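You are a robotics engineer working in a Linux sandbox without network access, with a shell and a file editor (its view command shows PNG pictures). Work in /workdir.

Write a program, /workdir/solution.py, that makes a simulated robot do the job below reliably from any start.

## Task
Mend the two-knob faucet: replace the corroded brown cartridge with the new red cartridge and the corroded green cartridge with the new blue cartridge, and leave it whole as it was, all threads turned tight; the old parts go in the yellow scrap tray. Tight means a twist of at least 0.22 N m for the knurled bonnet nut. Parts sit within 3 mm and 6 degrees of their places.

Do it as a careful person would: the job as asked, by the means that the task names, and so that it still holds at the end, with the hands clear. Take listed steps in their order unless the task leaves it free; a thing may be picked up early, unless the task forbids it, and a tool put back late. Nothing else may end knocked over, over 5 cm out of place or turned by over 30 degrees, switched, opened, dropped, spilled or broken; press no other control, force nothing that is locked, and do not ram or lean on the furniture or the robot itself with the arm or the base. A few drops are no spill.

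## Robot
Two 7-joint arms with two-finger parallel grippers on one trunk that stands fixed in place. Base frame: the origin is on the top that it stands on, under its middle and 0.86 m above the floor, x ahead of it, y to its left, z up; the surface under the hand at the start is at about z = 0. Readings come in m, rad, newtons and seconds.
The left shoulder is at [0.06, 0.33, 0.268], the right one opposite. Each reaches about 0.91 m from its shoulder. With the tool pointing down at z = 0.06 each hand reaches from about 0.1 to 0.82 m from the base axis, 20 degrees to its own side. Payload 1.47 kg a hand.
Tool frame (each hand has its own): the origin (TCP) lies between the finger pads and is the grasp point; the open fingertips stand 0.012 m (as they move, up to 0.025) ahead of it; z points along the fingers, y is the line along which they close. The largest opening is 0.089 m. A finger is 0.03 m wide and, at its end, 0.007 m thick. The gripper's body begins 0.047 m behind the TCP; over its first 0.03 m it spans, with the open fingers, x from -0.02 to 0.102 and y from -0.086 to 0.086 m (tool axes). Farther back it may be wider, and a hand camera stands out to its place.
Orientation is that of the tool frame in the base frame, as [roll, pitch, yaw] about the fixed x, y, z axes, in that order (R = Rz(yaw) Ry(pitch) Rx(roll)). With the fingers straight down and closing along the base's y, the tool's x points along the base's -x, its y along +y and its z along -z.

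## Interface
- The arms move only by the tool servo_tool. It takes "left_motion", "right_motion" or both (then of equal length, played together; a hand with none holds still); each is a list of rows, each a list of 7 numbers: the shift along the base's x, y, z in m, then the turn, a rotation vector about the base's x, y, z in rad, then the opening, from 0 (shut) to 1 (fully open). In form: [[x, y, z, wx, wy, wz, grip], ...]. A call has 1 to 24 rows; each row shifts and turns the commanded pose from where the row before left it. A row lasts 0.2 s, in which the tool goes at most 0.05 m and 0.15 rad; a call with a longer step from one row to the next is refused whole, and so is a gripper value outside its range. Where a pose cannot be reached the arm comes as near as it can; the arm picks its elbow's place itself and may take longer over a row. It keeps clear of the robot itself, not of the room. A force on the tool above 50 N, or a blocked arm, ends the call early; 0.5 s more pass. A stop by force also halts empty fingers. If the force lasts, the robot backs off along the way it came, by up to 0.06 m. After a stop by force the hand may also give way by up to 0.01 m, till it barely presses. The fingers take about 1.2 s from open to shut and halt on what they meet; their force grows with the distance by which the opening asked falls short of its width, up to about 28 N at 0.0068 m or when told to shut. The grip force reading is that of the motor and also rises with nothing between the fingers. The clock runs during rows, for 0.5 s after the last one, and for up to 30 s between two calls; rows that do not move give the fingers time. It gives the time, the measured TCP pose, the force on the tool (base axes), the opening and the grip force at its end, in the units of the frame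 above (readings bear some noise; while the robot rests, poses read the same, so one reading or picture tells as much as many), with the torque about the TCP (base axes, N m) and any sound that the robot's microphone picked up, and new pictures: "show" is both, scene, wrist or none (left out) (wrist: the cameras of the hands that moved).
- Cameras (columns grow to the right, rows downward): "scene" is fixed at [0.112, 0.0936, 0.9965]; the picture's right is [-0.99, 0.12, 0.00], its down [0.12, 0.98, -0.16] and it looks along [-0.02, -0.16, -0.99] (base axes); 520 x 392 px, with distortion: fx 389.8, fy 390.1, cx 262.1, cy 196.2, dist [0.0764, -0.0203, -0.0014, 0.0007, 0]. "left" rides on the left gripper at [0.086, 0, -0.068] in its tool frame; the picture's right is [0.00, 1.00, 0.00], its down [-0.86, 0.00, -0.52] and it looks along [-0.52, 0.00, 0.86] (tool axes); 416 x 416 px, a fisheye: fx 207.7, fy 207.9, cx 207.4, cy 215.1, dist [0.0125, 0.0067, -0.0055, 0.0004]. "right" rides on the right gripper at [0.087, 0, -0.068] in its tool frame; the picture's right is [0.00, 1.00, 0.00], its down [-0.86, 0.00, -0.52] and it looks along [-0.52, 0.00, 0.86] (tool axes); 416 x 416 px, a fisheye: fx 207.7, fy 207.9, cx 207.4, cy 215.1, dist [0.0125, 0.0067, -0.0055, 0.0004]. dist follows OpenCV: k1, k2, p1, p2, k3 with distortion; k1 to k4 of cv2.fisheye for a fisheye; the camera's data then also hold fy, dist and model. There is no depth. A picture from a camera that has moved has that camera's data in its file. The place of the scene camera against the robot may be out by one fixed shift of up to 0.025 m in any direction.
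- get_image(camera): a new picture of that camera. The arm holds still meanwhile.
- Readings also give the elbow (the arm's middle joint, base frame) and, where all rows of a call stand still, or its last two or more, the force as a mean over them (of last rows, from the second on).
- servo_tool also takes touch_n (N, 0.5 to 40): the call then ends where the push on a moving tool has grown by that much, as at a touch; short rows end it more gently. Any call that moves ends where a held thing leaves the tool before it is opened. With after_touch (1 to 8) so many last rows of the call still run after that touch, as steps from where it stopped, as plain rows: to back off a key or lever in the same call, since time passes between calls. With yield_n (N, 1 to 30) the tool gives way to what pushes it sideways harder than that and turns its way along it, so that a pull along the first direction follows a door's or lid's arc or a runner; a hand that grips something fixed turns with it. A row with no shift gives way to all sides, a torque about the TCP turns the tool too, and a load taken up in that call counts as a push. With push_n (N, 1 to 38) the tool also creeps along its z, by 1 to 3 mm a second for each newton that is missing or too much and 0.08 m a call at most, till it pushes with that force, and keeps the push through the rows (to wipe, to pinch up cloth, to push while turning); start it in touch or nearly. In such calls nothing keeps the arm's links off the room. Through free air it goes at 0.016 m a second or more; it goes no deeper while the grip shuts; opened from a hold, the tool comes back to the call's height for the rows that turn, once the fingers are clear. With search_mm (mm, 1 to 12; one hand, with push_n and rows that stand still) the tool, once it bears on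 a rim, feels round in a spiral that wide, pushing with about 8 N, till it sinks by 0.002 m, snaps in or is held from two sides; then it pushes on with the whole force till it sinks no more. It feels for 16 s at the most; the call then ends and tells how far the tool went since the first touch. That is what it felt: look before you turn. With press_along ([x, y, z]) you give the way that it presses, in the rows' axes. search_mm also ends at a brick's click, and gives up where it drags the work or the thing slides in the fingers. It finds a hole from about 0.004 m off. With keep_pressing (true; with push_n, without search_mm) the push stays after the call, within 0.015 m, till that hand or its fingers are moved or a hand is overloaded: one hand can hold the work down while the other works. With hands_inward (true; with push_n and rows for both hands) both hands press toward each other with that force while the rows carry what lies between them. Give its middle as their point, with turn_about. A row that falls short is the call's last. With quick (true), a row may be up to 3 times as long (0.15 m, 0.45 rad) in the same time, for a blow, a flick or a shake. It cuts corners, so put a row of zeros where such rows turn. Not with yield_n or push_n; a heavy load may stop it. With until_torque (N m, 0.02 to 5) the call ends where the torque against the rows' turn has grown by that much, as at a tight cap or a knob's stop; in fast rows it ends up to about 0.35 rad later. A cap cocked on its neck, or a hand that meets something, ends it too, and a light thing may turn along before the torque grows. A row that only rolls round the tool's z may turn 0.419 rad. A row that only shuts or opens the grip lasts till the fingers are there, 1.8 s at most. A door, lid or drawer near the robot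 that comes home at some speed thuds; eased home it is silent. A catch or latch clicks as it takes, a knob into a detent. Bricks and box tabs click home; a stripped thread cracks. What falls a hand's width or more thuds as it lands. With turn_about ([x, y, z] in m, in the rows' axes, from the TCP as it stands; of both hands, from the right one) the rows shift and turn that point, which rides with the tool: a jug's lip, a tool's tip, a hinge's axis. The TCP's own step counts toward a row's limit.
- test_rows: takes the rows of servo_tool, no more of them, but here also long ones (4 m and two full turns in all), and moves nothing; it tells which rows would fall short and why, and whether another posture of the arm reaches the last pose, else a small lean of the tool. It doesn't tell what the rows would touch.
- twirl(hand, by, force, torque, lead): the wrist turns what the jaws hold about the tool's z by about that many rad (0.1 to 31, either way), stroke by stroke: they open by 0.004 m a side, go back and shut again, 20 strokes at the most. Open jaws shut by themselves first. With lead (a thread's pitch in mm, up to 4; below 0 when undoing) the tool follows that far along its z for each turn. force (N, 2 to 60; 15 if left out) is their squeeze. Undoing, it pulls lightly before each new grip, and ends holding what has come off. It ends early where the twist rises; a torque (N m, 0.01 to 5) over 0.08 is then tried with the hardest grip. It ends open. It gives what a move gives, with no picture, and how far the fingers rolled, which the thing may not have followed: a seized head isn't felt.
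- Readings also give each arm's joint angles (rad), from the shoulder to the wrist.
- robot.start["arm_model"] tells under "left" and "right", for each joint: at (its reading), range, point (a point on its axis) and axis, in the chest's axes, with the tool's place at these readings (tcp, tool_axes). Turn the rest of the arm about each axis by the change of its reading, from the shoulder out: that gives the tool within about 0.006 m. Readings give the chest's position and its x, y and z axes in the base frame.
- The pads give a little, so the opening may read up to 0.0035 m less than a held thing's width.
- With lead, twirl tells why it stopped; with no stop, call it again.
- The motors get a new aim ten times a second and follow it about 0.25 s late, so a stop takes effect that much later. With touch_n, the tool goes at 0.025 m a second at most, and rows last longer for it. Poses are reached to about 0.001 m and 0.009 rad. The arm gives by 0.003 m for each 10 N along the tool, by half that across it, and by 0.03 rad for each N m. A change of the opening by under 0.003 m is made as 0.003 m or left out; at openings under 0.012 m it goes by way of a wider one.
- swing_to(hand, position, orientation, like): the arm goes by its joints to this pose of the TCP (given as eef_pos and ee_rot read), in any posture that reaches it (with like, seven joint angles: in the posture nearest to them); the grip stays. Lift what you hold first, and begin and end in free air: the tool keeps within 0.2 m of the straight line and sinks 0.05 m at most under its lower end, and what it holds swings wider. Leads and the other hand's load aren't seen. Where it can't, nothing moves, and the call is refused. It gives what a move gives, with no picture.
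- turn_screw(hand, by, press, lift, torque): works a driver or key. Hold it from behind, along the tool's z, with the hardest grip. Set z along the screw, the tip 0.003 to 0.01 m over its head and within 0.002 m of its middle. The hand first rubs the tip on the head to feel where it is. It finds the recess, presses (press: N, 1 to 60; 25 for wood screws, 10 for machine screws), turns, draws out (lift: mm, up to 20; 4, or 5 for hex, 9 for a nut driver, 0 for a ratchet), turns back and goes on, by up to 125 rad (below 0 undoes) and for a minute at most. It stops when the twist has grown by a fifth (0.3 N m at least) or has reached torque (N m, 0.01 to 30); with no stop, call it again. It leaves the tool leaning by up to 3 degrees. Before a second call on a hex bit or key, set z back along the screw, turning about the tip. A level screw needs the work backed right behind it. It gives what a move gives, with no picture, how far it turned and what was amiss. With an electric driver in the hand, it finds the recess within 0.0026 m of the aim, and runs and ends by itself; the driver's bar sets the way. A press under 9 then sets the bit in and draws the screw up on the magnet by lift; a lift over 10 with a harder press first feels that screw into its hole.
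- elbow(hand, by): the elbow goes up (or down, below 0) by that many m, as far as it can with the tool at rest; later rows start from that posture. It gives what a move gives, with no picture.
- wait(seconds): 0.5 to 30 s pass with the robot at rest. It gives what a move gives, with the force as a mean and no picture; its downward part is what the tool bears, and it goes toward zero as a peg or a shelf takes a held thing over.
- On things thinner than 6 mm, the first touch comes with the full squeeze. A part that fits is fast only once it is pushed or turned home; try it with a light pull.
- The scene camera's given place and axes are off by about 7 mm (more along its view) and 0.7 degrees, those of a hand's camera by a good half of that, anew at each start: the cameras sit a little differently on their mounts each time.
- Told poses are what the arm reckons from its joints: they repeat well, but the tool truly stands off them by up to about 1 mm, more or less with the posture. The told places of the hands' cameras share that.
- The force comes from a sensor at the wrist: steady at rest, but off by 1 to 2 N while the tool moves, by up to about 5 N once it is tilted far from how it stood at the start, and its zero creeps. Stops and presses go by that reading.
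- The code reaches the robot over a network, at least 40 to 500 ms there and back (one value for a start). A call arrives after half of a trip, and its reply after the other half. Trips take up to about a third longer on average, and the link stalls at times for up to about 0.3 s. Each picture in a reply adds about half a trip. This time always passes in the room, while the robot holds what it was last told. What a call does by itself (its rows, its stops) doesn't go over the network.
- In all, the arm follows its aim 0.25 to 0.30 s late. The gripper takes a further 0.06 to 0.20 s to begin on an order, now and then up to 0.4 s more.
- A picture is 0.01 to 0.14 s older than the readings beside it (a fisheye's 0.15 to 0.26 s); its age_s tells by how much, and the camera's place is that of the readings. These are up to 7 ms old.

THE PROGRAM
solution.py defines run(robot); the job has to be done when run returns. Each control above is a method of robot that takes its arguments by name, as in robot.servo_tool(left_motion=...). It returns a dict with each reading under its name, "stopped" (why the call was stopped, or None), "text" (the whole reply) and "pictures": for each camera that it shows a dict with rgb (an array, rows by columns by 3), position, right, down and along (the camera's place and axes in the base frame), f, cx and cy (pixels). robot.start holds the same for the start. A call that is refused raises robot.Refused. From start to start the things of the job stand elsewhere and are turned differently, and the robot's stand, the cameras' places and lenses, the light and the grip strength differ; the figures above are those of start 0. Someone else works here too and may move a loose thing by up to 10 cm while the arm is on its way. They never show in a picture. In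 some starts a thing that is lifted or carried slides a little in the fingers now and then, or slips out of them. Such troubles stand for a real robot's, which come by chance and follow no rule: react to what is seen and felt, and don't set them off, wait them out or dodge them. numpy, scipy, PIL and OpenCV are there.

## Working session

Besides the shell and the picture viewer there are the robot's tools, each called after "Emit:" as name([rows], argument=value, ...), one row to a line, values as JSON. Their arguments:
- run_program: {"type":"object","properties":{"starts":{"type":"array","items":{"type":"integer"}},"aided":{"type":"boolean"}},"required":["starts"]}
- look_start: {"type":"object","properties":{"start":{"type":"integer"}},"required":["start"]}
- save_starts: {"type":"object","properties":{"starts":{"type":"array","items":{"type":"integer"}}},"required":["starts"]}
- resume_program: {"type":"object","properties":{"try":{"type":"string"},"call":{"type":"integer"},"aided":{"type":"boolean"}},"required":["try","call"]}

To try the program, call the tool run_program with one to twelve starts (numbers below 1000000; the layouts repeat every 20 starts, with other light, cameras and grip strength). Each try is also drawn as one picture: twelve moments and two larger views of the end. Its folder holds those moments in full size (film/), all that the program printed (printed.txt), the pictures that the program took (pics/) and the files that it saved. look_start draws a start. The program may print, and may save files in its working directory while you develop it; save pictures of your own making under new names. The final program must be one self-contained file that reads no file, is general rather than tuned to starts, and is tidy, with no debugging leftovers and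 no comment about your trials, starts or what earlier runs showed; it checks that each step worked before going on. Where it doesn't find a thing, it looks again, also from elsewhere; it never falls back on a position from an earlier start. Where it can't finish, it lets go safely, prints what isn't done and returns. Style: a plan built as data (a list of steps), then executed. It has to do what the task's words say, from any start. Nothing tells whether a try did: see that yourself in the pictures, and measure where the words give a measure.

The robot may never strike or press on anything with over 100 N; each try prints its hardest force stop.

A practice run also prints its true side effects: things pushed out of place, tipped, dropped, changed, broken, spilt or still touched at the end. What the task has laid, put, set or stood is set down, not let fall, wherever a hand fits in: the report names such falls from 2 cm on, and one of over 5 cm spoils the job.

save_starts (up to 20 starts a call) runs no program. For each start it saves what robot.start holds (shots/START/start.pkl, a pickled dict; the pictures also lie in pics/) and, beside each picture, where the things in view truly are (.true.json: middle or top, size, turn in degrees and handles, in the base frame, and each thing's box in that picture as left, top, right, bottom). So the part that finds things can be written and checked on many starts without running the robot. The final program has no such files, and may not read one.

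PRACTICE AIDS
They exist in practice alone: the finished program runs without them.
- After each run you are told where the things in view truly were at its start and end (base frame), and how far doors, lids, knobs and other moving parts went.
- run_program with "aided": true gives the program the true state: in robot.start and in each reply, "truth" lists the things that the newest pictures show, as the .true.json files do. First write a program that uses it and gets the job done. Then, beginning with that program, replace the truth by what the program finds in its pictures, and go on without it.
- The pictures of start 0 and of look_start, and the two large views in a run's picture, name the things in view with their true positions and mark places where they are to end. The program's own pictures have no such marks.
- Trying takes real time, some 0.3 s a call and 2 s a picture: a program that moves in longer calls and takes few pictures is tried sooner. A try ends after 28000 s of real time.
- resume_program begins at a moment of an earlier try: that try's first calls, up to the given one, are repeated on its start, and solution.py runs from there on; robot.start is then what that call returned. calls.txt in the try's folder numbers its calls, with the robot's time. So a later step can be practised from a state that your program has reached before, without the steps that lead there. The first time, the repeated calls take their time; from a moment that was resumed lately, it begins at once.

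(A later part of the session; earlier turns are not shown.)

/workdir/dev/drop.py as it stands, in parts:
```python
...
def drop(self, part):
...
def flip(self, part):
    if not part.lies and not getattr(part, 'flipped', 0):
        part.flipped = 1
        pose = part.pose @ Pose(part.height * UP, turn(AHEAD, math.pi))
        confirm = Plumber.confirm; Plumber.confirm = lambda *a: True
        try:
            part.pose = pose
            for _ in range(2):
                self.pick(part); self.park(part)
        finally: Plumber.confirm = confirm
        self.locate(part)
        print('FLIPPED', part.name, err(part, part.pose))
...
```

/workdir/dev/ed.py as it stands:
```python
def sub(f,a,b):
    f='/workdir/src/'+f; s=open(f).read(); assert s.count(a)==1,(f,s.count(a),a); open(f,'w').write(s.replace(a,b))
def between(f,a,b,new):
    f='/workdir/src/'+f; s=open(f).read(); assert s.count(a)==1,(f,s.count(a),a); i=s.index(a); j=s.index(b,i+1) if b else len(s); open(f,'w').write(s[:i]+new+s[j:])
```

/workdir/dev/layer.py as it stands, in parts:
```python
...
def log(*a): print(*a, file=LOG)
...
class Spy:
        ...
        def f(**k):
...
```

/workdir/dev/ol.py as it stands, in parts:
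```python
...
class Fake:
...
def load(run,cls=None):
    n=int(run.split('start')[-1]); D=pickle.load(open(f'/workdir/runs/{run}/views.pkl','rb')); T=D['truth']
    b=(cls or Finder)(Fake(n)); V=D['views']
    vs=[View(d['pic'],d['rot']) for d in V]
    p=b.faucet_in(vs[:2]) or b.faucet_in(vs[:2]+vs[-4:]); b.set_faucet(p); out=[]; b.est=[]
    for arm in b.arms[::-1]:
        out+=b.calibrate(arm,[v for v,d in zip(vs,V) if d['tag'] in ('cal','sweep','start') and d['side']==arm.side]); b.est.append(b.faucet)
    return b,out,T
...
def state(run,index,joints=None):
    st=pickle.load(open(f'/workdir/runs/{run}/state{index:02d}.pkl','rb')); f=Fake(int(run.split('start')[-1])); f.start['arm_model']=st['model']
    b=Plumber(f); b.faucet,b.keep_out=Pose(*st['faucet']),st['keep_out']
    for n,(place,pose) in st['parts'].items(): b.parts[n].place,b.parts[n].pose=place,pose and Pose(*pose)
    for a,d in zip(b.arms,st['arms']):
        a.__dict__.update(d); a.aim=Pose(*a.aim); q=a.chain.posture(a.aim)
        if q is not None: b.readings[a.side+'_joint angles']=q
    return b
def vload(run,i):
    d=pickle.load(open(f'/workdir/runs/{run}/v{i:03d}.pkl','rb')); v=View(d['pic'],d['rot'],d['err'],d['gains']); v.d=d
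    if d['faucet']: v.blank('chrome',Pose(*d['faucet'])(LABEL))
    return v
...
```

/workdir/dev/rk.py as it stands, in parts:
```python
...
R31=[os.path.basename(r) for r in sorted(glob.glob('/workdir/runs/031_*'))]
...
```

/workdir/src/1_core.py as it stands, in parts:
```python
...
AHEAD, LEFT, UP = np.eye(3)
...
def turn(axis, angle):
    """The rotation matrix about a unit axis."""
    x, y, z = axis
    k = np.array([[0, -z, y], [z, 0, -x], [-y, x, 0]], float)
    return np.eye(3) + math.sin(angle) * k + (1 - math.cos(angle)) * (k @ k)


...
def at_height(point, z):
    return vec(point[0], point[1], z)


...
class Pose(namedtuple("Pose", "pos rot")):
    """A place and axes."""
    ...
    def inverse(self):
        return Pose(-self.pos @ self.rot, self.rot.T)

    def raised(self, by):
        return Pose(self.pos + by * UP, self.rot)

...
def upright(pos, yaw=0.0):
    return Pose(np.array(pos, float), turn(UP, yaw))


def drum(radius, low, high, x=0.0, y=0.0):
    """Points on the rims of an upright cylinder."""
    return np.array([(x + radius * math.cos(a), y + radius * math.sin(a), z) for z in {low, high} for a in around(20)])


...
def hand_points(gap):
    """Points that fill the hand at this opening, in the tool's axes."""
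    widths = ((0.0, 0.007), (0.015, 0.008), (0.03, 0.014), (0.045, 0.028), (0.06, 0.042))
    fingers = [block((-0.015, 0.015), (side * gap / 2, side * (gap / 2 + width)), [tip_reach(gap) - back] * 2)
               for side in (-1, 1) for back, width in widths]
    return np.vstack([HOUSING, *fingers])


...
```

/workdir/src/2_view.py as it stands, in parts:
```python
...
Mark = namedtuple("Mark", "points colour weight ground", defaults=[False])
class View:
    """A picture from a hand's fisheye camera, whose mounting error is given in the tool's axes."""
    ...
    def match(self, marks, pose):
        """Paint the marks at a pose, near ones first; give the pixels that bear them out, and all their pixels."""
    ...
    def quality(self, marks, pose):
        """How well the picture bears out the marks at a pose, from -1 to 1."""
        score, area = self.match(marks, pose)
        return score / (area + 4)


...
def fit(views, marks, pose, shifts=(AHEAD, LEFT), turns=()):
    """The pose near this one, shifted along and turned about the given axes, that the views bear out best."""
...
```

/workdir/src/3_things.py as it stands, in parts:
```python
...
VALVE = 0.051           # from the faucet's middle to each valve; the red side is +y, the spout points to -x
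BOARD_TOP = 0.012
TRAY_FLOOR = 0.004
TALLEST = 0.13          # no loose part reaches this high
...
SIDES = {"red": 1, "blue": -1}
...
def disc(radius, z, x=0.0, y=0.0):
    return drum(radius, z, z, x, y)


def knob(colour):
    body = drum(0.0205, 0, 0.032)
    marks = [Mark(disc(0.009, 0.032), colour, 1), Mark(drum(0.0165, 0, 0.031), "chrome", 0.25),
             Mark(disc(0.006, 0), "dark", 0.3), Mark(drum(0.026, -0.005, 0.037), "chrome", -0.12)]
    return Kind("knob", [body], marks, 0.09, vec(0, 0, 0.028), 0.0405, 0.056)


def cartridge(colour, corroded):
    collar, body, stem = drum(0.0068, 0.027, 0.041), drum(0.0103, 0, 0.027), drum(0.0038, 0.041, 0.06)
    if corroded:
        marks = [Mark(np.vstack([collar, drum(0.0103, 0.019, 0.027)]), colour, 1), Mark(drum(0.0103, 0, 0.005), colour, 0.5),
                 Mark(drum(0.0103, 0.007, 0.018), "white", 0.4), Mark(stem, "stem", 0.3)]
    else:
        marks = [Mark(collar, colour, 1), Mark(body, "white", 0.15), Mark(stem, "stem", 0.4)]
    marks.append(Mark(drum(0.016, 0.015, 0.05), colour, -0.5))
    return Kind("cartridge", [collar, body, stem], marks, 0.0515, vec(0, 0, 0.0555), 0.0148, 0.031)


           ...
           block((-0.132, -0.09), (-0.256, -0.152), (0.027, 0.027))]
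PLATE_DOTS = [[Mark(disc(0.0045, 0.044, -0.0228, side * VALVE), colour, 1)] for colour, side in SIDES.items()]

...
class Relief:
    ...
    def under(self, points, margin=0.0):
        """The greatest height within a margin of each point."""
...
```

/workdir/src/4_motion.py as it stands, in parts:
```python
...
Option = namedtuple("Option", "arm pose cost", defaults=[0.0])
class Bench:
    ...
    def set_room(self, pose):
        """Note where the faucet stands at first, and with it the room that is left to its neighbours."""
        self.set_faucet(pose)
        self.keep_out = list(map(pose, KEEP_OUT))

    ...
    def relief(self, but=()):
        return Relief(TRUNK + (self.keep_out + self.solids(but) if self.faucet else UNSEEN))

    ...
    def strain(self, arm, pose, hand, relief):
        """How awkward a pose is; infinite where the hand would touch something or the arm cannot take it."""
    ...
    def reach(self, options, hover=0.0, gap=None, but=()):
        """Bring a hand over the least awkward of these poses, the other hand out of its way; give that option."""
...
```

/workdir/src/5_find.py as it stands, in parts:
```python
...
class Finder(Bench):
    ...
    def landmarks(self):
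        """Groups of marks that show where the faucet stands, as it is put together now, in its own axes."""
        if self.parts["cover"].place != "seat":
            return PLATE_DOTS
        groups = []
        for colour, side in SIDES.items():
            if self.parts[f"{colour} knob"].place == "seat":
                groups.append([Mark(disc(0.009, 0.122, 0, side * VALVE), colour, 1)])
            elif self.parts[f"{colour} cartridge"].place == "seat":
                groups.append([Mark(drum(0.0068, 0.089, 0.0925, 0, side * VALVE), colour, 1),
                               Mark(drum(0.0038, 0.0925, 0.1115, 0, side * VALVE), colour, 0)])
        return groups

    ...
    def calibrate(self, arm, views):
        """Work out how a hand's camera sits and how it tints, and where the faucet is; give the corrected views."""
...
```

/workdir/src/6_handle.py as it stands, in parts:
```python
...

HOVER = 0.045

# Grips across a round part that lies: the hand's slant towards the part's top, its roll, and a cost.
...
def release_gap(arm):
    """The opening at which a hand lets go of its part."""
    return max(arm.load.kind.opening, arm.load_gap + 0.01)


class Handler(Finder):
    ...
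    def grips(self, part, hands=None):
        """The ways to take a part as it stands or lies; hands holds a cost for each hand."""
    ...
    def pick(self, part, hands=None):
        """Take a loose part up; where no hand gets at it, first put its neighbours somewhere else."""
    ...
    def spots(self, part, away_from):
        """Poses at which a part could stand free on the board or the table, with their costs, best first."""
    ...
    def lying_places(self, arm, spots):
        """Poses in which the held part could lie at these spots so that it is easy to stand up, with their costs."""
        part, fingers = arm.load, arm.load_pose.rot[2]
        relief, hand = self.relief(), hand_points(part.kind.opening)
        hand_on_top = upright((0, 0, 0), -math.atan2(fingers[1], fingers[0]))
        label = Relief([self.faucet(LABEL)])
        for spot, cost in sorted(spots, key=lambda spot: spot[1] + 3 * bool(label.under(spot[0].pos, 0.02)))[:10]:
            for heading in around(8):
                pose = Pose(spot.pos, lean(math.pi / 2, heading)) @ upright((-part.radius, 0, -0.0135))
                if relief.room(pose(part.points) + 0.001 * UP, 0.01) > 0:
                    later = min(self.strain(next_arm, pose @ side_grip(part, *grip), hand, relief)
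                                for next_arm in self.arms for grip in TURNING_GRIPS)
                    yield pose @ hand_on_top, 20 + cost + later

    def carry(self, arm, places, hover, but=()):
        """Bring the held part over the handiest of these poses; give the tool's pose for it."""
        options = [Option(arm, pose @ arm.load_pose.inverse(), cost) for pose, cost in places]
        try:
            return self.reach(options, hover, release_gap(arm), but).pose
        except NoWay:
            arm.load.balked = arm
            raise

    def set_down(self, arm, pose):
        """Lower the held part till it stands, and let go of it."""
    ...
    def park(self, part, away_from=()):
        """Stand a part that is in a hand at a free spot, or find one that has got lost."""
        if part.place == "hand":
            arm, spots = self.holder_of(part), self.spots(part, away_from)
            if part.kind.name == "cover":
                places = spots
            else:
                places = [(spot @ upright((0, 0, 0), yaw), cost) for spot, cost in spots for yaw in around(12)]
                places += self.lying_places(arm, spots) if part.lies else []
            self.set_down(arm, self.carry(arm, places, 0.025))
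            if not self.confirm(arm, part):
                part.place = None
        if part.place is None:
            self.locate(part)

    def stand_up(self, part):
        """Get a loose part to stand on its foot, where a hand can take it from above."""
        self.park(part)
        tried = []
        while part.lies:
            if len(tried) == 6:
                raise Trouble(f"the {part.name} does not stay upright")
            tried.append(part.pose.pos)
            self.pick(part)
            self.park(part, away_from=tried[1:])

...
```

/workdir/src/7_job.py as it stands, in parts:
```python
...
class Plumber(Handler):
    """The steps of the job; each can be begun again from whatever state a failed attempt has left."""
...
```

```bash
cd /workdir && python3 - <<'E'
exec(open('/workdir/dev/ed.py').read())
sub('3_things.py','Mark(disc(0.009, 0.032), colour, 1)','Mark(disc(CAP, 0.032), colour, 1)')
sub('3_things.py','''BOARD_TOP = 0.012
''','''CAP = 0.011             # the radius of a knob's coloured cap
BOARD_TOP = 0.012
''')
sub('5_find.py','Mark(disc(0.009, 0.122, 0, side * VALVE), colour, 1)','Mark(disc(CAP, 0.122, 0, side * VALVE), colour, 1)')
E
cat > /tmp/c.py <<'E'
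exec(open('/workdir/dev/rk.py').read())
import collections
def recal(run):
    st=pickle.load(open(f'/workdir/runs/{run}/state01.pkl','rb')); b=Plumber(Fake(int(run.split('start')[-1]))); b.set_room(Pose(*st['faucet']))
    W=[View(p,t) for p,t,*_ in st['without']]; G=[tuple(x[2]) for x in st['without']]; out={}
    for arm in b.arms[::-1]:
        b.calibrate(arm,[v for v,g in zip(W,G) if (g==G[0])==(arm.side=='left')]); out[arm.side]=arm.camera_error
    return out
cal={run:recal(run) for run in R31}; pickle.dump(cal,open('/tmp/cal.pkl','wb'))
C=[]; rng=np.random.default_rng(0)
for run in R31:
    on=False
    for l in open(f'runs/{run}/log.txt'):
        if '> sight_faucet' in l: on=True
        if '< sight_faucet' in l: on=False
        m=re.match(r'\s*view (\d+)',l)
        if on and m:
            v=vload(run,int(m.group(1))); t=[t for t in v.d['truth'] if t['name']=='faucet body']
            if t:
                w=View(v.picture,v.tool,cal[run][v.d['side']],v.gains); C.append((w,upright(at_height(t[0]['centre'],0),math.radians(t[0]['yaw']+90)),{k:p[0] for k,p in v.d['parts'].items()}))
def ev(tag,cond,f):
    e=[]
    for w,F,pl in C:
        for c,side in SIDES.items():
            if cond(pl,c):
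                m=f(c,side); pose=fit([w],m,F@upright(np.r_[rng.normal(0,0.001,2),0])); q=w.quality(m,pose)
                if q>0.35: e.append([*(w.tool.T@(pose.pos-F.pos)*1000)[:2],*((pose.pos-F.pos)*1000)[:2],q,w.match(m,pose)[0]])
    e=np.array(e); print(tag,len(e),'tool/base mean',e.mean(0).round(2),'sd',e.std(0).round(2))
ev('cap',lambda pl,c:pl['cover']=='seat'==pl[c+' knob'],lambda c,s:[Mark(disc(CAP,0.122,0,s*VALVE),c,1)])
for r in (0.004,0.0045,0.005,0.0055,0.006):
    ev('dot %.4f'%r,lambda pl,c:pl['cover']!='seat',lambda c,s:[Mark(disc(r,0.044,-0.0228,s*VALVE),c,1)])
for r in (0.0068,0.0075):
  ev('collar %.4f'%r,lambda pl,c:pl['cover']=='seat'==pl[c+' cartridge'] and pl[c+' knob']!='seat',lambda c,s:[Mark(drum(r,0.089,0.0925,0,s*VALVE),c,1),Mark(drum(0.0038,0.0925,0.1115,0,s*VALVE),c,0)])
E
time python3 /tmp/c.py
```

```text
cap 117 tool/base mean [  0.05  -0.02  -0.05  -0.02   0.9  438.79] sd [  0.87   1.07   0.87   1.07   0.1  118.91]
dot 0.0040 456 tool/base mean [-0.16  0.06  0.16  0.06  0.84 36.62] sd [0.87 0.95 0.87 0.95 0.05 5.63]
dot 0.0045 456 tool/base mean [-0.19  0.06  0.19  0.06  0.71 38.25] sd [0.87 0.96 0.87 0.96 0.1  7.53]
dot 0.0050 392 tool/base mean [-0.22  0.1   0.22  0.1   0.55 35.04] sd [0.9  0.96 0.9  0.96 0.12 9.96]
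dot 0.0055 144 tool/base mean [-0.22  0.37  0.22  0.37  0.47 36.56] sd [ 0.98  0.97  0.98  0.97  0.11 12.34]
dot 0.0060 28 tool/base mean [ 0.08  0.78 -0.08  0.78  0.49 48.92] sd [ 0.85  0.62  0.85  0.62  0.09 12.46]
collar 0.0068 54 tool/base mean [ 0.75  0.26 -0.75  0.25  0.92 94.62] sd [ 1.19  1.37  1.19  1.37  0.07 11.47]
collar 0.0075 54 tool/base mean [  0.53   0.2   -0.53   0.2    0.88 115.52] sd [ 1.12  1.3   1.12  1.3   0.1  18.26]
real	0m42.656s
user	0m40.230s
sys	0m1.246s
```

```bash
cd /workdir && python3 - <<'E'
exec(open('/workdir/dev/ed.py').read())
sub('3_things.py','disc(0.0045, 0.044,','disc(0.004, 0.044,')
sub('3_things.py','drum(0.0068, 0.027, 0.041)','drum(0.0074, 0.027, 0.041)')
sub('5_find.py','drum(0.0068, 0.089,','drum(0.0074, 0.089,')
E
cat >> dev/drop.py <<'E'
def mislead(self, part):
    part.pose = Pose(part.pose.pos + (0, 0.08, 0), part.pose.rot)
Plumber.mislead = mislead
E
dev/build.sh "$(cat dev/drop.py)" "RESUME='/workdir/runs/034_start63/state06.pkl'" "STEPS=[('mislead','red knob'),('take_off','red nut'),('flip','red nut'),('blind','red nut'),('screw_on','red nut'),('flip','red knob'),('regain','red knob')]"
```

```text
1840 solution.py
```

Emit:
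resume_program(try="034_start63", call=310, aided=true)

```text
start 63: the program ran to its end; ended at 804 s after 192 calls; force stops 0; side effects: fc nut hot is still touched; picture: runs/037_start63/film.png
truly, at the start (base frame, m): new red cartridge middle [0.378, -0.005, 0.042], turned 17.0 degrees; new blue cartridge middle [0.183, 0.038, 0.03], turned 153.0 degrees; chrome spout cover middle [0.301, 0.12, 0.096], turned -90.0 degrees; red faucet knob middle [0.335, 0.171, 0.106], turned -90.0 degrees; blue faucet knob middle [0.335, 0.069, 0.106], turned -90.0 degrees; scrap top [0.345, 0.328, 0.016], turned -90.0 degrees; nail lamp timer key middle [0.498, 0.538, 0.086], slid to -0.0 (shut 0.0, open 0.003); yellow scrap tray middle [0.345, 0.328, 0.023], turned -90.0 degrees; charger switch middle [0.515, 0.34, 0.027], turned to -0.0 degrees (shut 0.0, open 50.0); brush washer key middle [0.46, -0.02, 0.038], slid to -0.0 (shut 0.0, open 0.003); nail lamp middle [0.483, 0.51, 0.042], turned -90.0 degrees; gel nail swatch middle [0.272, 0.46, 0.004], turned 0.0 degrees; brush washer middle [0.513, -0.04, 0.073], turned -90.0 degrees; faucet body middle [0.335, 0.12, 0.045], turned -90.0 degrees; battery charger middle [0.543, 0.3, 0.024], turned -90.0 degrees; rechargeable battery middle [0.536, 0.104, 0.058], turned 0.0 degrees
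truly, at the end (base frame, m): new red cartridge middle [0.379, -0.005, 0.042], turned 17.0 degrees; new blue cartridge middle [0.183, 0.038, 0.03], turned 153.0 degrees; chrome spout cover middle [0.102, -0.099, 0.052], turned -90.0 degrees; knurled bonnet nut middle [0.304, -0.024, 0.155], turned -162.0 degrees; knurled bonnet nut middle [0.336, 0.07, 0.075], turned -90.0 degrees; red faucet knob middle [0.242, 0.02, 0.028], turned 0.0 degrees; blue faucet knob middle [0.328, -0.081, 0.028], turned -90.0 degrees; corroded brown cartridge middle [0.336, 0.171, 0.082], turned -90.0 degrees; faucet body middle [0.336, 0.121, 0.045], turned -90.0 degrees; brush washer key middle [0.46, -0.02, 0.038], slid to -0.0 (shut 0.0, open 0.003); faucet repair board middle [0.296, 0.12, 0.02], turned -90.0 degrees; brush washer middle [0.513, -0.04, 0.073], turned -90.0 degrees; shaker start key middle [0.46, 0.165, 0.035], slid to -0.0 (shut 0.0, open 0.003); rechargeable battery middle [0.536, 0.104, 0.058], turned 0.0 degrees; shaker cradle middle [0.505, 0.148, 0.049], turned to -0.0 degrees (shut 0.0, open 8.0); polish shaker middle [0.498, 0.14, 0.03], turned -90.0 degrees
truly, parts that move: nail lamp timer key slides from 0 (shut) to 3 (open) mm: -0 at the start, -0 to -0 on the way, -0 at the end; charger switch turns from 0 (shut) to 50 (open) degrees: -0 at the start, -0 to -0 on the way, -0 at the end; brush washer key slides from 0 (shut) to 3 (open) mm: -0 at the start, -0 to -0 on the way, -0 at the end; shaker start key slides from 0 (shut) to 3 (open) mm: -0 at the start, -0 to -0 on the way, -0 at the end; shaker cradle turns from 0 (shut) to 8 (open) degrees: -0 at the start, -0 to -0 on the way, -0 at the end; flosser switch turns from 0 (shut) to 50 (open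) degrees: -0 at the start, -0 to -0 on the way, -0 at the end
take_off red nut: the left hand was stopped on its way
flip red nut: no hand finds a way there
screw_on red nut: no hand finds a way there
screw_on red nut: no hand finds a way there
screw_on red nut: no hand finds a way there
FAILED ('screw_on', 'red nut')
```

```bash
cd /workdir && W=230 dev/L 037_start63 "> park red nut" | grep -v "^ *view" | awk '/> locate/{inloc=1} /< locate|TROUBLE/{inloc=0} !(inloc && /#|test|noway|ranked red [a-z]* $/)' | awk '/test:/{t++; if(t>10) next} /noway/{n++; if(n>14) next} {print}' | head -120
```

```text
  > park red nut
     #360 l t533 10 [0.317 0.1398 0.1496] j7 1.45 F [-0.2, -0.1, -1.0] Tz 0.02 g 0.0359 
     #361 l t540 24 {'touch_n': 8} [0.2642 0.0557 0.0847] j7 -1.31 F [0.2, -0.3, -0.7] Tz 0.03 g 0.0359 
     #362 l t543 11 {'touch_n': 8} [0.2448 0.0218 0.0691] j7 -2.45 F [-0.2, -0.2, -0.8] Tz 0.02 g 0.0359 TOUCH 
     TROUBLE the left hand was stopped on its way
   TROUBLE the left hand was stopped on its way
> back_off 
   #363 l t545 6 [0.2445 0.0219 0.1802] j7 -2.48 F [-0.2, -0.2, -1.0] Tz 0.02 g 0.0359 
> locate cover
  > ranked cover 
  < ranked [('0.63', '[0.101 -0.099 0.052] tilt 0 ERR [-1.1 0.3 0.] tt 0 ty -90.0')]
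< locate [0.101 -0.099 0.052] tilt 0 ERR [-1.1 0.3 0.] tt 0 ty -90.0
> locate red knob
  < ranked []
  < ranked [('0.61', '[0.243 0.019 0.028] tilt 0 ERR [0.5 -0.8 0.] tt 0 ty 0.0'), ('0.61', '[0.243 0.02 0.028] tilt 0 ERR [0.6 -0.5 -0.] ttilt 0 tyaw 0.0')]
  < ranked [('0.58', '[0.242 0.02 0.028] tilt 0 ERR [0.3 -0.4 -0.] tt 0 ty 0.0'), ('0.57', '[0.243 0.019 0.028] tilt 0 ERR [0.5 -1.3 -0.] ttilt 0 tyaw 0.0')]
< locate [0.242 0.02 0.028] tilt 0 ERR [0.3 -0.4 -0.] tt 0 ty 0.0
> locate red cartridge
  < ranked [('0.55', '[0.378 -0.005 0.042] tilt 0 ERR [-0.6 -0.1 0.] tt 0 ty 17.0')]
< locate [0.378 -0.005 0.042] tilt 0 ERR [-0.6 -0.1 0.] tt 0 ty 17.0
> locate blue knob
  > ranked blue knob 
  < ranked [('0.73', '[0.328 -0.081 0.028] tilt 0 ERR [0.3 -0.4 -0.] tt 0 ty -90.0'), ('0.73', '[0.328 -0.081 0.028] tilt 0 ERR [0.3 -0.5 -0.] ttilt 0 tyaw -90.0')]
< locate [0.328 -0.081 0.028] tilt 0 ERR [0.3 -0.4 -0.] tt 0 ty -90.0
> locate blue cartridge
  > ranked blue cartridge 
  < ranked [('0.44', '[0.183 0.038 0.03] tilt 0 ERR [-0.3 0.1 0.] tt 0 ty 153.0')]
< locate [0.183 0.038 0.03] tilt 0 ERR [-0.3 0.1 0.] tt 0 ty 153.0
> take_off red nut
  > park red nut
     #485 l t774 2 [0.2152 0.0211 0.162] j7 -0.25 F [-0.2, 0.2, -0.5] Tz 0.03 g 0.0359 
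     #486 l t780 5 {'touch_n': 8} [0.3036 -0.025 0.0629] j7 -0.04 F [-0.2, 0.3, -0.7] Tz 0.03 g 0.0359 
    > set_down left 
       #487 l t782 3 {'touch_n': 2.5} [0.3035 -0.0251 0.0371] j7 -0.09 F [0.1, -0.2, -0.6] Tz 0.04 g 0.0359 TOUCH 
       #488 l t784 1 [0.3035 -0.0251 0.0371] j7 -0.09 F [0.0, 0.1, -0.4] Tz 0.03 g 0.0521 
       #489 l t785 3 [0.3037 -0.0245 0.0821] j7 -0.03 F [0.1, 0.1, -0.5] Tz 0.03 g 0.0521 
    > confirm left red nut
    < confirm (True, 'q 0.36', '[0.303 -0.024 0.021] tilt 0 ERR [-1.2 1.3 -0.5] tt 0 ty -162.0')
===== ('flip', 'red nut') calls 491 t 786.2 real 05:17:21
> pick red nut
  > take_up red nut 
     #493 l t789 6 [0.308 -0.032 0.1571] j7 -0.13 F [0.0, 0.4, 0.0] Tz 0.05 g 0.0521 
     #494 l t792 2 {'touch_n': 8} [0.308 -0.0316 0.0901] j7 -0.15 F [0.0, -0.1, -0.2] Tz 0.02 g 0.0521 
    > lower_around left red nut 
       #495 l t793 1 [0.3082 -0.0318 0.0906] j7 -0.15 F [-0.1, 0.0, -0.1] Tz 0.02 g 0.0521 
       #496 l t794 1 [0.3078 -0.0325 0.0907] j7 -0.14 F [-0.1, 0.2, -0.2] Tz 0.03 g 0.0521 
       #497 l t796 2 {'touch_n': 5} [0.3072 -0.0322 0.0458] j7 -0.15 F [0.0, 0.4, -0.4] Tz 0.04 g 0.0521 
       #498 l t797 1 [0.3081 -0.0323 0.0457] j7 -0.16 F [-0.1, 0.0, -0.3] Tz 0.02 g 0.0521 
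       #499 l t798 1 [0.308 -0.0326 0.0459] j7 -0.16 F [0.2, 0.1, -0.1] Tz 0.04 g 0.0521 
     #500 l t800 1 [0.3082 -0.0326 0.046] j7 -0.16 F [0.2, 0.2, 0.1] Tz 0.05 g 0.0369 
     #501 l t801 3 [0.3078 -0.0321 0.0661] j7 -0.15 F [0.1, -0.1, -0.8] Tz 0.02 g 0.0369 
> park red nut
   TROUBLE no hand finds a way there
> back_off 
   #502 l t804 6 [0.3078 -0.032 0.1804] j7 -0.13 F [0.0, 0.2, -0.6] Tz 0.02 g 0.0369 
===== ('blind', 'red nut') calls 502 t 803.5 real 05:17:42
===== ('screw_on', 'red nut') calls 502 t 803.5 real 05:17:42
> screw_on red nut
  > take_off red nut
    > park red nut
       TROUBLE no hand finds a way there
     TROUBLE no hand finds a way there
   TROUBLE no hand finds a way there
> back_off 
> screw_on red nut
  > take_off red nut
    > park red nut
       TROUBLE no hand finds a way there
     TROUBLE no hand finds a way there
   TROUBLE no hand finds a way there
> back_off 
> screw_on red nut
  > take_off red nut
    > park red nut
       TROUBLE no hand finds a way there
     TROUBLE no hand finds a way there
   TROUBLE no hand finds a way there
> back_off 
END 05:17:42
```

```bash
cd /workdir && python3 - <<'E'
exec(open('/workdir/dev/ed.py').read())
sub('6_handle.py','''        options = [Option(arm, pose @ arm.load_pose.inverse(), cost) for pose, cost in places]
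        try:
            return self.reach(options, hover, release_gap(arm), but).pose
''','''        options = [Option(arm, pose.raised(SLACK) @ arm.load_pose.inverse(), cost) for pose, cost in places]
        try:
            return self.reach(options, hover - SLACK, release_gap(arm), but).pose.raised(-SLACK)
''')
sub('6_handle.py','''HOVER = 0.045
''','''HOVER = 0.045           # how high a hand waits over a grip
SLACK = 0.003           # the fingertips may meet the surface this much before the part that they set down
''')
E
dev/build.sh "$(cat dev/drop.py)" "RESUME='/workdir/runs/034_start63/state06.pkl'" "STEPS=[('take_off','red nut'),('flip','red nut'),('blind','red nut'),('screw_on','red nut'),('flip','red knob'),('regain','red knob')]"
```

```text
1841 solution.py
```

Emit:
resume_program(try="034_start63", call=310, aided=true)

```text
start 63: the program ran to its end; ended at 561 s after 65 calls; force stops 0; side effects: fc nut hot is still touched; picture: runs/038_start63/film.png
truly, at the start (base frame, m): new red cartridge middle [0.378, -0.005, 0.042], turned 17.0 degrees; new blue cartridge middle [0.183, 0.038, 0.03], turned 153.0 degrees; chrome spout cover middle [0.301, 0.12, 0.096], turned -90.0 degrees; red faucet knob middle [0.335, 0.171, 0.106], turned -90.0 degrees; blue faucet knob middle [0.335, 0.069, 0.106], turned -90.0 degrees; scrap top [0.345, 0.328, 0.016], turned -90.0 degrees; nail lamp timer key middle [0.498, 0.538, 0.086], slid to -0.0 (shut 0.0, open 0.003); yellow scrap tray middle [0.345, 0.328, 0.023], turned -90.0 degrees; charger switch middle [0.515, 0.34, 0.027], turned to -0.0 degrees (shut 0.0, open 50.0); brush washer key middle [0.46, -0.02, 0.038], slid to -0.0 (shut 0.0, open 0.003); nail lamp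 middle [0.483, 0.51, 0.042], turned -90.0 degrees; gel nail swatch middle [0.272, 0.46, 0.004], turned 0.0 degrees; brush washer middle [0.513, -0.04, 0.073], turned -90.0 degrees; faucet body middle [0.335, 0.12, 0.045], turned -90.0 degrees; battery charger middle [0.543, 0.3, 0.024], turned -90.0 degrees; rechargeable battery middle [0.536, 0.104, 0.058], turned 0.0 degrees
truly, at the end (base frame, m): new red cartridge middle [0.379, -0.005, 0.042], turned 17.0 degrees; new blue cartridge middle [0.183, 0.038, 0.03], turned 153.0 degrees; chrome spout cover middle [0.102, -0.099, 0.052], turned -90.0 degrees; knurled bonnet nut middle [0.301, -0.02, 0.156], turned -161.0 degrees; knurled bonnet nut middle [0.336, 0.07, 0.075], turned -90.0 degrees; red faucet knob middle [0.242, 0.02, 0.028], turned 0.0 degrees; blue faucet knob middle [0.329, -0.081, 0.028], turned -90.0 degrees; faucet body middle [0.336, 0.121, 0.045], turned -90.0 degrees; brush washer key middle [0.46, -0.02, 0.038], slid to -0.0 (shut 0.0, open 0.003); faucet repair board middle [0.296, 0.12, 0.02], turned -90.0 degrees; brush washer middle [0.513, -0.04, 0.073], turned -90.0 degrees; shaker start key middle [0.46, 0.165, 0.035], slid to -0.0 (shut 0.0, open 0.003); rechargeable battery middle [0.536, 0.104, 0.058], turned 0.0 degrees; shaker cradle middle [0.505, 0.148, 0.049], turned to -0.0 degrees (shut 0.0, open 8.0); polish shaker middle [0.498, 0.14, 0.03], turned -90.0 degrees; beaker middle [0.26, -0.37, 0.043], turned 0.0 degrees
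truly, parts that move: nail lamp timer key slides from 0 (shut) to 3 (open) mm: -0 at the start, -0 to -0 on the way, -0 at the end; charger switch turns from 0 (shut) to 50 (open) degrees: -0 at the start, -0 to -0 on the way, -0 at the end; brush washer key slides from 0 (shut) to 3 (open) mm: -0 at the start, -0 to -0 on the way, -0 at the end; shaker start key slides from 0 (shut) to 3 (open) mm: -0 at the start, -0 to -0 on the way, -0 at the end; shaker cradle turns from 0 (shut) to 8 (open) degrees: -0 at the start, -0 to -0 on the way, -0 at the end
flip red nut: no hand finds a way there
screw_on red nut: no hand finds a way there
screw_on red nut: no hand finds a way there
screw_on red nut: no hand finds a way there
FAILED ('screw_on', 'red nut')
```

```bash
cd /workdir && grep -B3 -A3 "park red nut" runs/038_start63/log.txt | sed -n 8,30p | cut -c1-200; cat > /tmp/c.py <<'E'
exec(open('/workdir/dev/ol.py').read())
import collections
b=state('034_start63',6); n=b.parts['red nut']; n.place='bench'
n.pose=upright((0.301,-0.02,0.012))@Pose(n.height*UP,turn(AHEAD,math.pi))
print([ (np.round(s.pos,2).tolist(),round(c,1)) for s,c in b.spots(n,[])[:12]])
for o in b.grips(n)[:48]:
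    arm=o.arm; 
    s=b.strain(arm,o.pose,hand_points(0.052),b.relief([n]))
    if s==math.inf: continue
    arm.load,arm.load_gap,arm.load_pose=n,0.036,o.pose.inverse()@n.pose; n.place='hand'
    pl=list(b.lying_places(arm,b.spots(n,[]))); rel=b.relief(); hand=hand_points(0.052)
    fin=[(p,c) for p,c in pl if c<math.inf]
    ok=[c+b.strain(arm,p.raised(SLACK)@arm.load_pose.inverse(),hand,rel) for p,c in fin]
    print(arm.side,np.round(o.pose.rot[:,2],2),np.round(o.pose.rot[:,0],2),'s %.1f'%s,len(pl),len(fin),sum(x<math.inf for x in ok))
    arm.load=None; n.place='bench'
E
time python3 /tmp/c.py
```

```text
--
       #372 l t556  1 {'touch_n': 5} [ 0.3053 -0.0284  0.0456] j7 0.15 F [0.1, -0.3, 0.0] Tz 0.01 g 0.0521  
     #373 l t558  1  [ 0.3054 -0.028   0.0451] j7 0.15 F [-0.4, 0.2, 0.1] Tz -0.01 g 0.0369  
     #374 l t559  3  [ 0.305  -0.0284  0.0653] j7 0.14 F [-0.2, -0.1, -0.8] Tz -0.01 g 0.0369  
> park red nut cpu2
   TROUBLE no hand finds a way there
> back_off  cpu2
   #375 l t561  6  [ 0.3056 -0.028   0.1811] j7 0.08 F [0.0, 0.0, -0.8] Tz 0.01 g 0.0369  
--
===== ('screw_on', 'red nut') calls 375 t 561.3 real 05:21:55
> screw_on red nut cpu2
  > take_off red nut cpu2
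    > park red nut cpu2
       TROUBLE no hand finds a way there
     TROUBLE no hand finds a way there
   TROUBLE no hand finds a way there
> back_off  cpu2
> screw_on red nut cpu2
  > take_off red nut cpu2
    > park red nut cpu2
       TROUBLE no hand finds a way there
     TROUBLE no hand finds a way there
   TROUBLE no hand finds a way there
[([0.23, 0.24, 0.01], 0.5), ([0.23, 0.2, 0.01], 0.7), ([0.23, 0.28, 0.01], 0.8), ([0.23, 0.32, 0.01], 0.8), ([0.25, 0.35, 0.01], 1.7), ([0.27, 0.24, 0.01], 1.7), ([0.25, 0.17, 0.01], 1.8), ([0.3, -0.02, 0.01], 1.8), ([0.26, 0.3, 0.01], 1.9), ([0.34, 0.24, 0.01], 2.0), ([0.34, -0.19, 0.0], 2.1), ([0.3, -0.19, 0.0], 2.1)]
right [ 0.5   0.   -0.87] [-0.87  0.   -0.5 ] s 0.5 76 20 0
right [ 0.43  0.25 -0.87] [-0.75 -0.43 -0.5 ] s 2.5 76 20 0
right [ 0.    0.5  -0.87] [-0.   -0.87 -0.5 ] s 0.6 76 20 0
right [-0.25  0.43 -0.87] [ 0.43 -0.75 -0.5 ] s 0.5 76 20 0
right [-0.43  0.25 -0.87] [ 0.75 -0.43 -0.5 ] s 1.0 76 20 0
left [ 0.5   0.   -0.87] [-0.87  0.   -0.5 ] s 0.5 76 20 0
left [ 0.43  0.25 -0.87] [-0.75 -0.43 -0.5 ] s 1.5 76 20 0
left [ 0.    0.5  -0.87] [-0.   -0.87 -0.5 ] s 0.5 76 20 0
left [-0.25  0.43 -0.87] [ 0.43 -0.75 -0.5 ] s 0.5 76 20 0
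left [-0.43  0.25 -0.87] [ 0.75 -0.43 -0.5 ] s 1.0 76 20 0
real	0m3.724s
user	0m3.230s
sys	0m0.263s
```

```bash
cd /workdir && python3 - <<'E'
exec(open('/workdir/dev/ed.py').read())
sub('6_handle.py','''        for spot, cost in sorted(spots, key=lambda spot: spot[1] + 3 * bool(label.under(spot[0].pos, 0.02)))[:10]:
''','''        for spot, cost in spots:
''')
sub('6_handle.py','''                    yield pose @ hand_on_top, 20 + cost + later
''','''                    yield pose @ hand_on_top, 20 + cost + min(later, 20) + 3 * bool(label.under(spot.pos, 0.02))
''')
E
python3 /tmp/c.py; sed -i 's/ok=\[c+/ok=[c+/; s/sum(x<math.inf for x in ok))/sum(x<math.inf for x in ok),np.round(sorted(ok)[:4],1))/' /tmp/c.py; time python3 /tmp/c.py | tail -5
```

```text
[([0.23, 0.24, 0.01], 0.5), ([0.23, 0.2, 0.01], 0.7), ([0.23, 0.28, 0.01], 0.8), ([0.23, 0.32, 0.01], 0.8), ([0.25, 0.35, 0.01], 1.7), ([0.27, 0.24, 0.01], 1.7), ([0.25, 0.17, 0.01], 1.8), ([0.3, -0.02, 0.01], 1.8), ([0.26, 0.3, 0.01], 1.9), ([0.34, 0.24, 0.01], 2.0), ([0.34, -0.19, 0.0], 2.1), ([0.3, -0.19, 0.0], 2.1)]
right [ 0.5   0.   -0.87] [-0.87  0.   -0.5 ] s 0.5 234 234 19
right [ 0.43  0.25 -0.87] [-0.75 -0.43 -0.5 ] s 2.5 234 234 19
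right [ 0.    0.5  -0.87] [-0.   -0.87 -0.5 ] s 0.6 234 234 19
right [-0.25  0.43 -0.87] [ 0.43 -0.75 -0.5 ] s 0.5 234 234 19
right [-0.43  0.25 -0.87] [ 0.75 -0.43 -0.5 ] s 1.0 234 234 19
left [ 0.5   0.   -0.87] [-0.87  0.   -0.5 ] s 0.5 234 234 8
left [ 0.43  0.25 -0.87] [-0.75 -0.43 -0.5 ] s 1.5 234 234 8
left [ 0.    0.5  -0.87] [-0.   -0.87 -0.5 ] s 0.5 234 234 8
left [-0.25  0.43 -0.87] [ 0.43 -0.75 -0.5 ] s 0.5 234 234 8
left [-0.43  0.25 -0.87] [ 0.75 -0.43 -0.5 ] s 1.0 234 234 8
left [ 0.5   0.   -0.87] [-0.87  0.   -0.5 ] s 0.5 234 234 8 [43.7 45.5 45.9 46.1]
left [ 0.43  0.25 -0.87] [-0.75 -0.43 -0.5 ] s 1.5 234 234 8 [43.7 45.5 45.9 46.1]
left [ 0.    0.5  -0.87] [-0.   -0.87 -0.5 ] s 0.5 234 234 8 [43.7 45.5 45.9 46.1]
left [-0.25  0.43 -0.87] [ 0.43 -0.75 -0.5 ] s 0.5 234 234 8 [43.7 45.5 45.9 46.1]
left [-0.43  0.25 -0.87] [ 0.75 -0.43 -0.5 ] s 1.0 234 234 8 [43.7 45.5 45.9 46.1]
real	0m7.645s
user	0m7.683s
sys	0m0.104s
```

```bash
cd /workdir && python3 - <<'E'
exec(open('/workdir/dev/ed.py').read())
sub('6_handle.py','''            self.set_down(arm, self.carry(arm, places, 0.025))
''','''            try:
                pose = self.carry(arm, places, 0.025)
            except NoWay:
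                if not part.lies:
                    raise
                pose = self.carry(arm, [(part.pose, 0)], 0.025)
            self.set_down(arm, pose)
''')
s=open('/workdir/dev/drop.py').read()
s=s.replace('''            for _ in range(2):
                self.pick(part); self.park(part)''','''            while part.lies:
                self.pick(part); self.park(part)''')
open('/workdir/dev/drop.py','w').write(s)
E
dev/build.sh "$(cat dev/drop.py)" "RESUME='/workdir/runs/034_start63/state06.pkl'" "STEPS=[('take_off','red nut'),('flip','red nut'),('blind','red nut'),('screw_on','red nut'),('flip','red knob'),('regain','red knob')]"
```

```text
1847 solution.py
```

Emit:
resume_program(try="034_start63", call=310, aided=true)

```text
start 63: the program ran to its end; ended at 1435 s after 625 calls; force stops 0; side effects: none; picture: runs/039_start63/film.png
truly, at the start (base frame, m): new red cartridge middle [0.378, -0.005, 0.042], turned 17.0 degrees; new blue cartridge middle [0.183, 0.038, 0.03], turned 153.0 degrees; chrome spout cover middle [0.301, 0.12, 0.096], turned -90.0 degrees; red faucet knob middle [0.335, 0.171, 0.106], turned -90.0 degrees; blue faucet knob middle [0.335, 0.069, 0.106], turned -90.0 degrees; scrap top [0.345, 0.328, 0.016], turned -90.0 degrees; nail lamp timer key middle [0.498, 0.538, 0.086], slid to -0.0 (shut 0.0, open 0.003); yellow scrap tray middle [0.345, 0.328, 0.023], turned -90.0 degrees; charger switch middle [0.515, 0.34, 0.027], turned to -0.0 degrees (shut 0.0, open 50.0); brush washer key middle [0.46, -0.02, 0.038], slid to -0.0 (shut 0.0, open 0.003); nail lamp middle [0.483, 0.51, 0.042], turned -90.0 degrees; gel nail swatch middle [0.272, 0.46, 0.004], turned 0.0 degrees; brush washer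 middle [0.513, -0.04, 0.073], turned -90.0 degrees; faucet body middle [0.335, 0.12, 0.045], turned -90.0 degrees; battery charger middle [0.543, 0.3, 0.024], turned -90.0 degrees; rechargeable battery middle [0.536, 0.104, 0.058], turned 0.0 degrees
truly, at the end (base frame, m): new red cartridge middle [0.379, -0.005, 0.042], turned 17.0 degrees; new blue cartridge middle [0.183, 0.038, 0.03], turned 153.0 degrees; chrome spout cover middle [0.102, -0.099, 0.052], turned -90.0 degrees; knurled bonnet nut middle [0.256, -0.276, 0.009], turned -64.0 degrees; knurled bonnet nut middle [0.336, 0.069, 0.075], turned -90.0 degrees; red faucet knob middle [0.242, 0.02, 0.028], turned 0.0 degrees; blue faucet knob middle [0.329, -0.081, 0.028], turned -90.0 degrees; corroded brown cartridge middle [0.337, 0.171, 0.082], turned -94.0 degrees; corroded green cartridge middle [0.335, 0.069, 0.082], turned -90.0 degrees; scrap top [0.346, 0.328, 0.016], turned -90.0 degrees; beaker middle [0.26, -0.37, 0.043], turned 0.0 degrees; flosser switch middle [0.492, -0.335, 0.038], turned to -0.0 degrees (shut 0.0, open 50.0); gel nail swatch middle [0.272, 0.46, 0.004], turned 0.0 degrees; water flosser middle [0.551, -0.36, 0.088], turned -90.0 degrees; brush washer key middle [0.46, -0.02, 0.038], slid to -0.0 (shut 0.0, open 0.003); nail lamp middle [0.483, 0.51, 0.042], turned -90.0 degrees
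truly, parts that move: nail lamp timer key slides from 0 (shut) to 3 (open) mm: -0 at the start, -0 to -0 on the way, -0 at the end; charger switch turns from 0 (shut) to 50 (open) degrees: -0 at the start, -0 to -0 on the way, -0 at the end; brush washer key slides from 0 (shut) to 3 (open) mm: -0 at the start, -0 to -0 on the way, -0 at the end; shaker start key slides from 0 (shut) to 3 (open) mm: -0 at the start, -0 to -0 on the way, -0 at the end; shaker cradle turns from 0 (shut) to 8 (open) degrees: -0 at the start, -0 to -0 on the way, -0 at the end; flosser switch turns from 0 (shut) to 50 (open) degrees: -0 at the start, -0 to -0 on the way, -0 at the end; wax warmer lid turns from 0 (shut) to 105 (open) degrees: -0 at the start, -0 to -0 on the way, -0 at the end
flip red nut: the jaws did not close on the red nut
screw_on red nut: the red nut does not get tight
screw_on red nut: the red nut does not get tight
screw_on red nut: the red nut is not found
FAILED ('screw_on', 'red nut')
```

```bash
cd /workdir && cat > dev/S <<'E'
#!/bin/bash
# S run [from-pattern]: only the outline of a log
W=${W:-170} /workdir/dev/L "$1" "$2" | grep -E "=====|TROUBLE|< (locate|confirm|ranked|tighten|press|sight)|> (take_up|set_down|feel_in|back_off|unscrew|draw)|TOUCH|HELD|REFUSED" | grep -v "< sight"
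E
chmod +x dev/S; dev/S 039_start63 "flip" | head -90
```

```text
===== ('flip', 'red nut') calls 362 t 542.1 real 05:26:14
  > take_up red nut 
  > set_down left 
  > take_up red nut 
     TROUBLE the jaws did not close on the red nut
   TROUBLE the jaws did not close on the red nut
> back_off 
===== ('blind', 'red nut') calls 386 t 583.8 real 05:27:10
===== ('screw_on', 'red nut') calls 386 t 583.8 real 05:27:10
        < ranked [('0.29', '[0.254 -0.204 0.008] tilt 0 ERR [0.8 -1.6 -0.5] tt 180 ty -165.0')]
      < locate [0.254 -0.204 0.008] tilt 0 ERR [0.8 -1.6 -0.5] tt 180 ty -165.0
      > take_up red nut 
        < confirm (True, 'q 0.39', '[0.255 -0.202 0.008] tilt 0 ERR [1.6 -0.1 -0.5] tt 180 ty -165.0')
   view 10 HELD red nut [0.337 0.172 0.137] tilt 0 ERR [1.4 -2. -0.2] tt 180 ty 148.0
  > feel_in left 
     #436 l t668 2 {'touch_n': 2.5} [0.3377 0.1717 0.1199] j7 2.03 F [-0.5, 0.6, 0.4] Tz 0.02 g 0.0376 TOUCH ['hardest press of base, trunk or arm so far: 49 N']
  < tighten 0.04
      > set_down left 
         #563 l t864 3 {'touch_n': 2.5} [0.2988 -0.0178 0.0366] j7 -0.13 F [-0.5, 0.0, 0.5] Tz 0.02 g 0.0372 TOUCH ['hardest press of base, trunk or arm so far: 49 N']
      < confirm (True, 'q 0.38', '[0.297 -0.015 0.021] tilt 0 ERR [-1.9 1.6 -0.5] tt 180 ty -87.0')
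   TROUBLE the red nut does not get tight
> back_off 
        > take_up red nut 
          < confirm (False, 'q -0.95', '[0.297 -0.015 0.02] tilt 180 ERR [22.1 20.6 -1.3] tt 180 ty -83.0')
            < ranked [('0.31', '[0.275 -0.037 0.021] tilt 0 ERR [0.2 -0.6 -0.5] tt 180 ty -83.0')]
          < locate [0.275 -0.037 0.021] tilt 0 ERR [0.2 -0.6 -0.5] tt 180 ty -83.0
          < confirm (False, 'q -0.02', '[0.275 -0.037 0.021] tilt 0 ERR [0.2 -0.6 -0.5] tt 180 ty -83.0')
            < ranked [('0.37', '[0.275 -0.036 0.021] tilt 0 ERR [0.2 -0.1 -0.5] tt 180 ty -83.0')]
          < locate [0.275 -0.036 0.021] tilt 0 ERR [0.2 -0.1 -0.5] tt 180 ty -83.0
          < confirm (False, 'q -0.00', '[0.275 -0.036 0.021] tilt 0 ERR [0.2 -0.1 -0.5] tt 180 ty -83.0')
        > set_down left 
           #621 l t959 3 {'touch_n': 2.5} [0.2998 -0.0193 0.0386] j7 -0.04 F [-0.3, 0.3, 0.1] Tz 0.02 g 0.0365 TOUCH ['hardest press of base, trunk or arm so far: 49 N']
        < confirm (True, 'q 0.34', '[0.299 -0.018 0.021] tilt 0 ERR [-1. 1.4 -0.5] tt 180 ty 8.0')
      > take_up red nut 
        < confirm (True, 'q 0.31', '[0.298 -0.017 0.021] tilt 0 ERR [-1.8 2.1 -0.5] tt 180 ty 8.0')
   view 27 HELD red nut [0.337 0.171 0.136] tilt 0 ERR [2. -3.3 0.5] tt 180 ty -157.0
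  > feel_in left 
     #653 l t1002 2 {'touch_n': 2.5} [0.3368 0.1719 0.1193] j7 2.45 F [-0.1, 0.3, 0.5] Tz 0.02 g 0.0372 TOUCH ['hardest press of base, trunk or arm so far: 49 N']
  < tighten 0.04
      > set_down left 
         #780 l t1199 3 {'touch_n': 2.5} [0.299 -0.0191 0.0365] j7 -0.22 F [-0.2, 0.4, 0.5] Tz 0.03 g 0.0372 TOUCH ['hardest press of base, trunk or arm so far: 49 N']
      < confirm (True, 'q 0.37', '[0.297 -0.017 0.021] tilt 0 ERR [-1.7 1.9 -0.5] tt 180 ty -23.0')
   TROUBLE the red nut does not get tight
> back_off 
        > take_up red nut 
          < confirm (True, 'q 0.38', '[0.297 -0.019 0.02] tilt 180 ERR [-1.5 -0. -1.3] tt 180 ty -23.0')
        > set_down left 
           #801 l t1234 3 {'touch_n': 2.5} [0.2476 -0.2268 0.031] j7 -1.32 F [0.9, -1.1, 0.1] Tz -0.01 g 0.0372 TOUCH ['hardest press of base, trunk or arm so far: 49 N']
        < confirm (False, 'q -0.64', '[0.248 -0.253 0.018] tilt 90 ERR [-8.4 22.8 9.] tt 180 ty -64.0')
          < ranked []
          < ranked [('0.31', '[0.256 -0.278 0.008] tilt 0 ERR [0.4 -2.4 -0.5] tt 180 ty -64.0')]
          < ranked []
          < ranked [('0.33', '[0.255 -0.278 0.008] tilt 0 ERR [-1.2 -2.3 -0.5] tt 180 ty -64.0')]
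          < ranked []
           TROUBLE the red nut is not found
         TROUBLE the red nut is not found
       TROUBLE the red nut is not found
     TROUBLE the red nut is not found
   TROUBLE the red nut is not found
> back_off 
```

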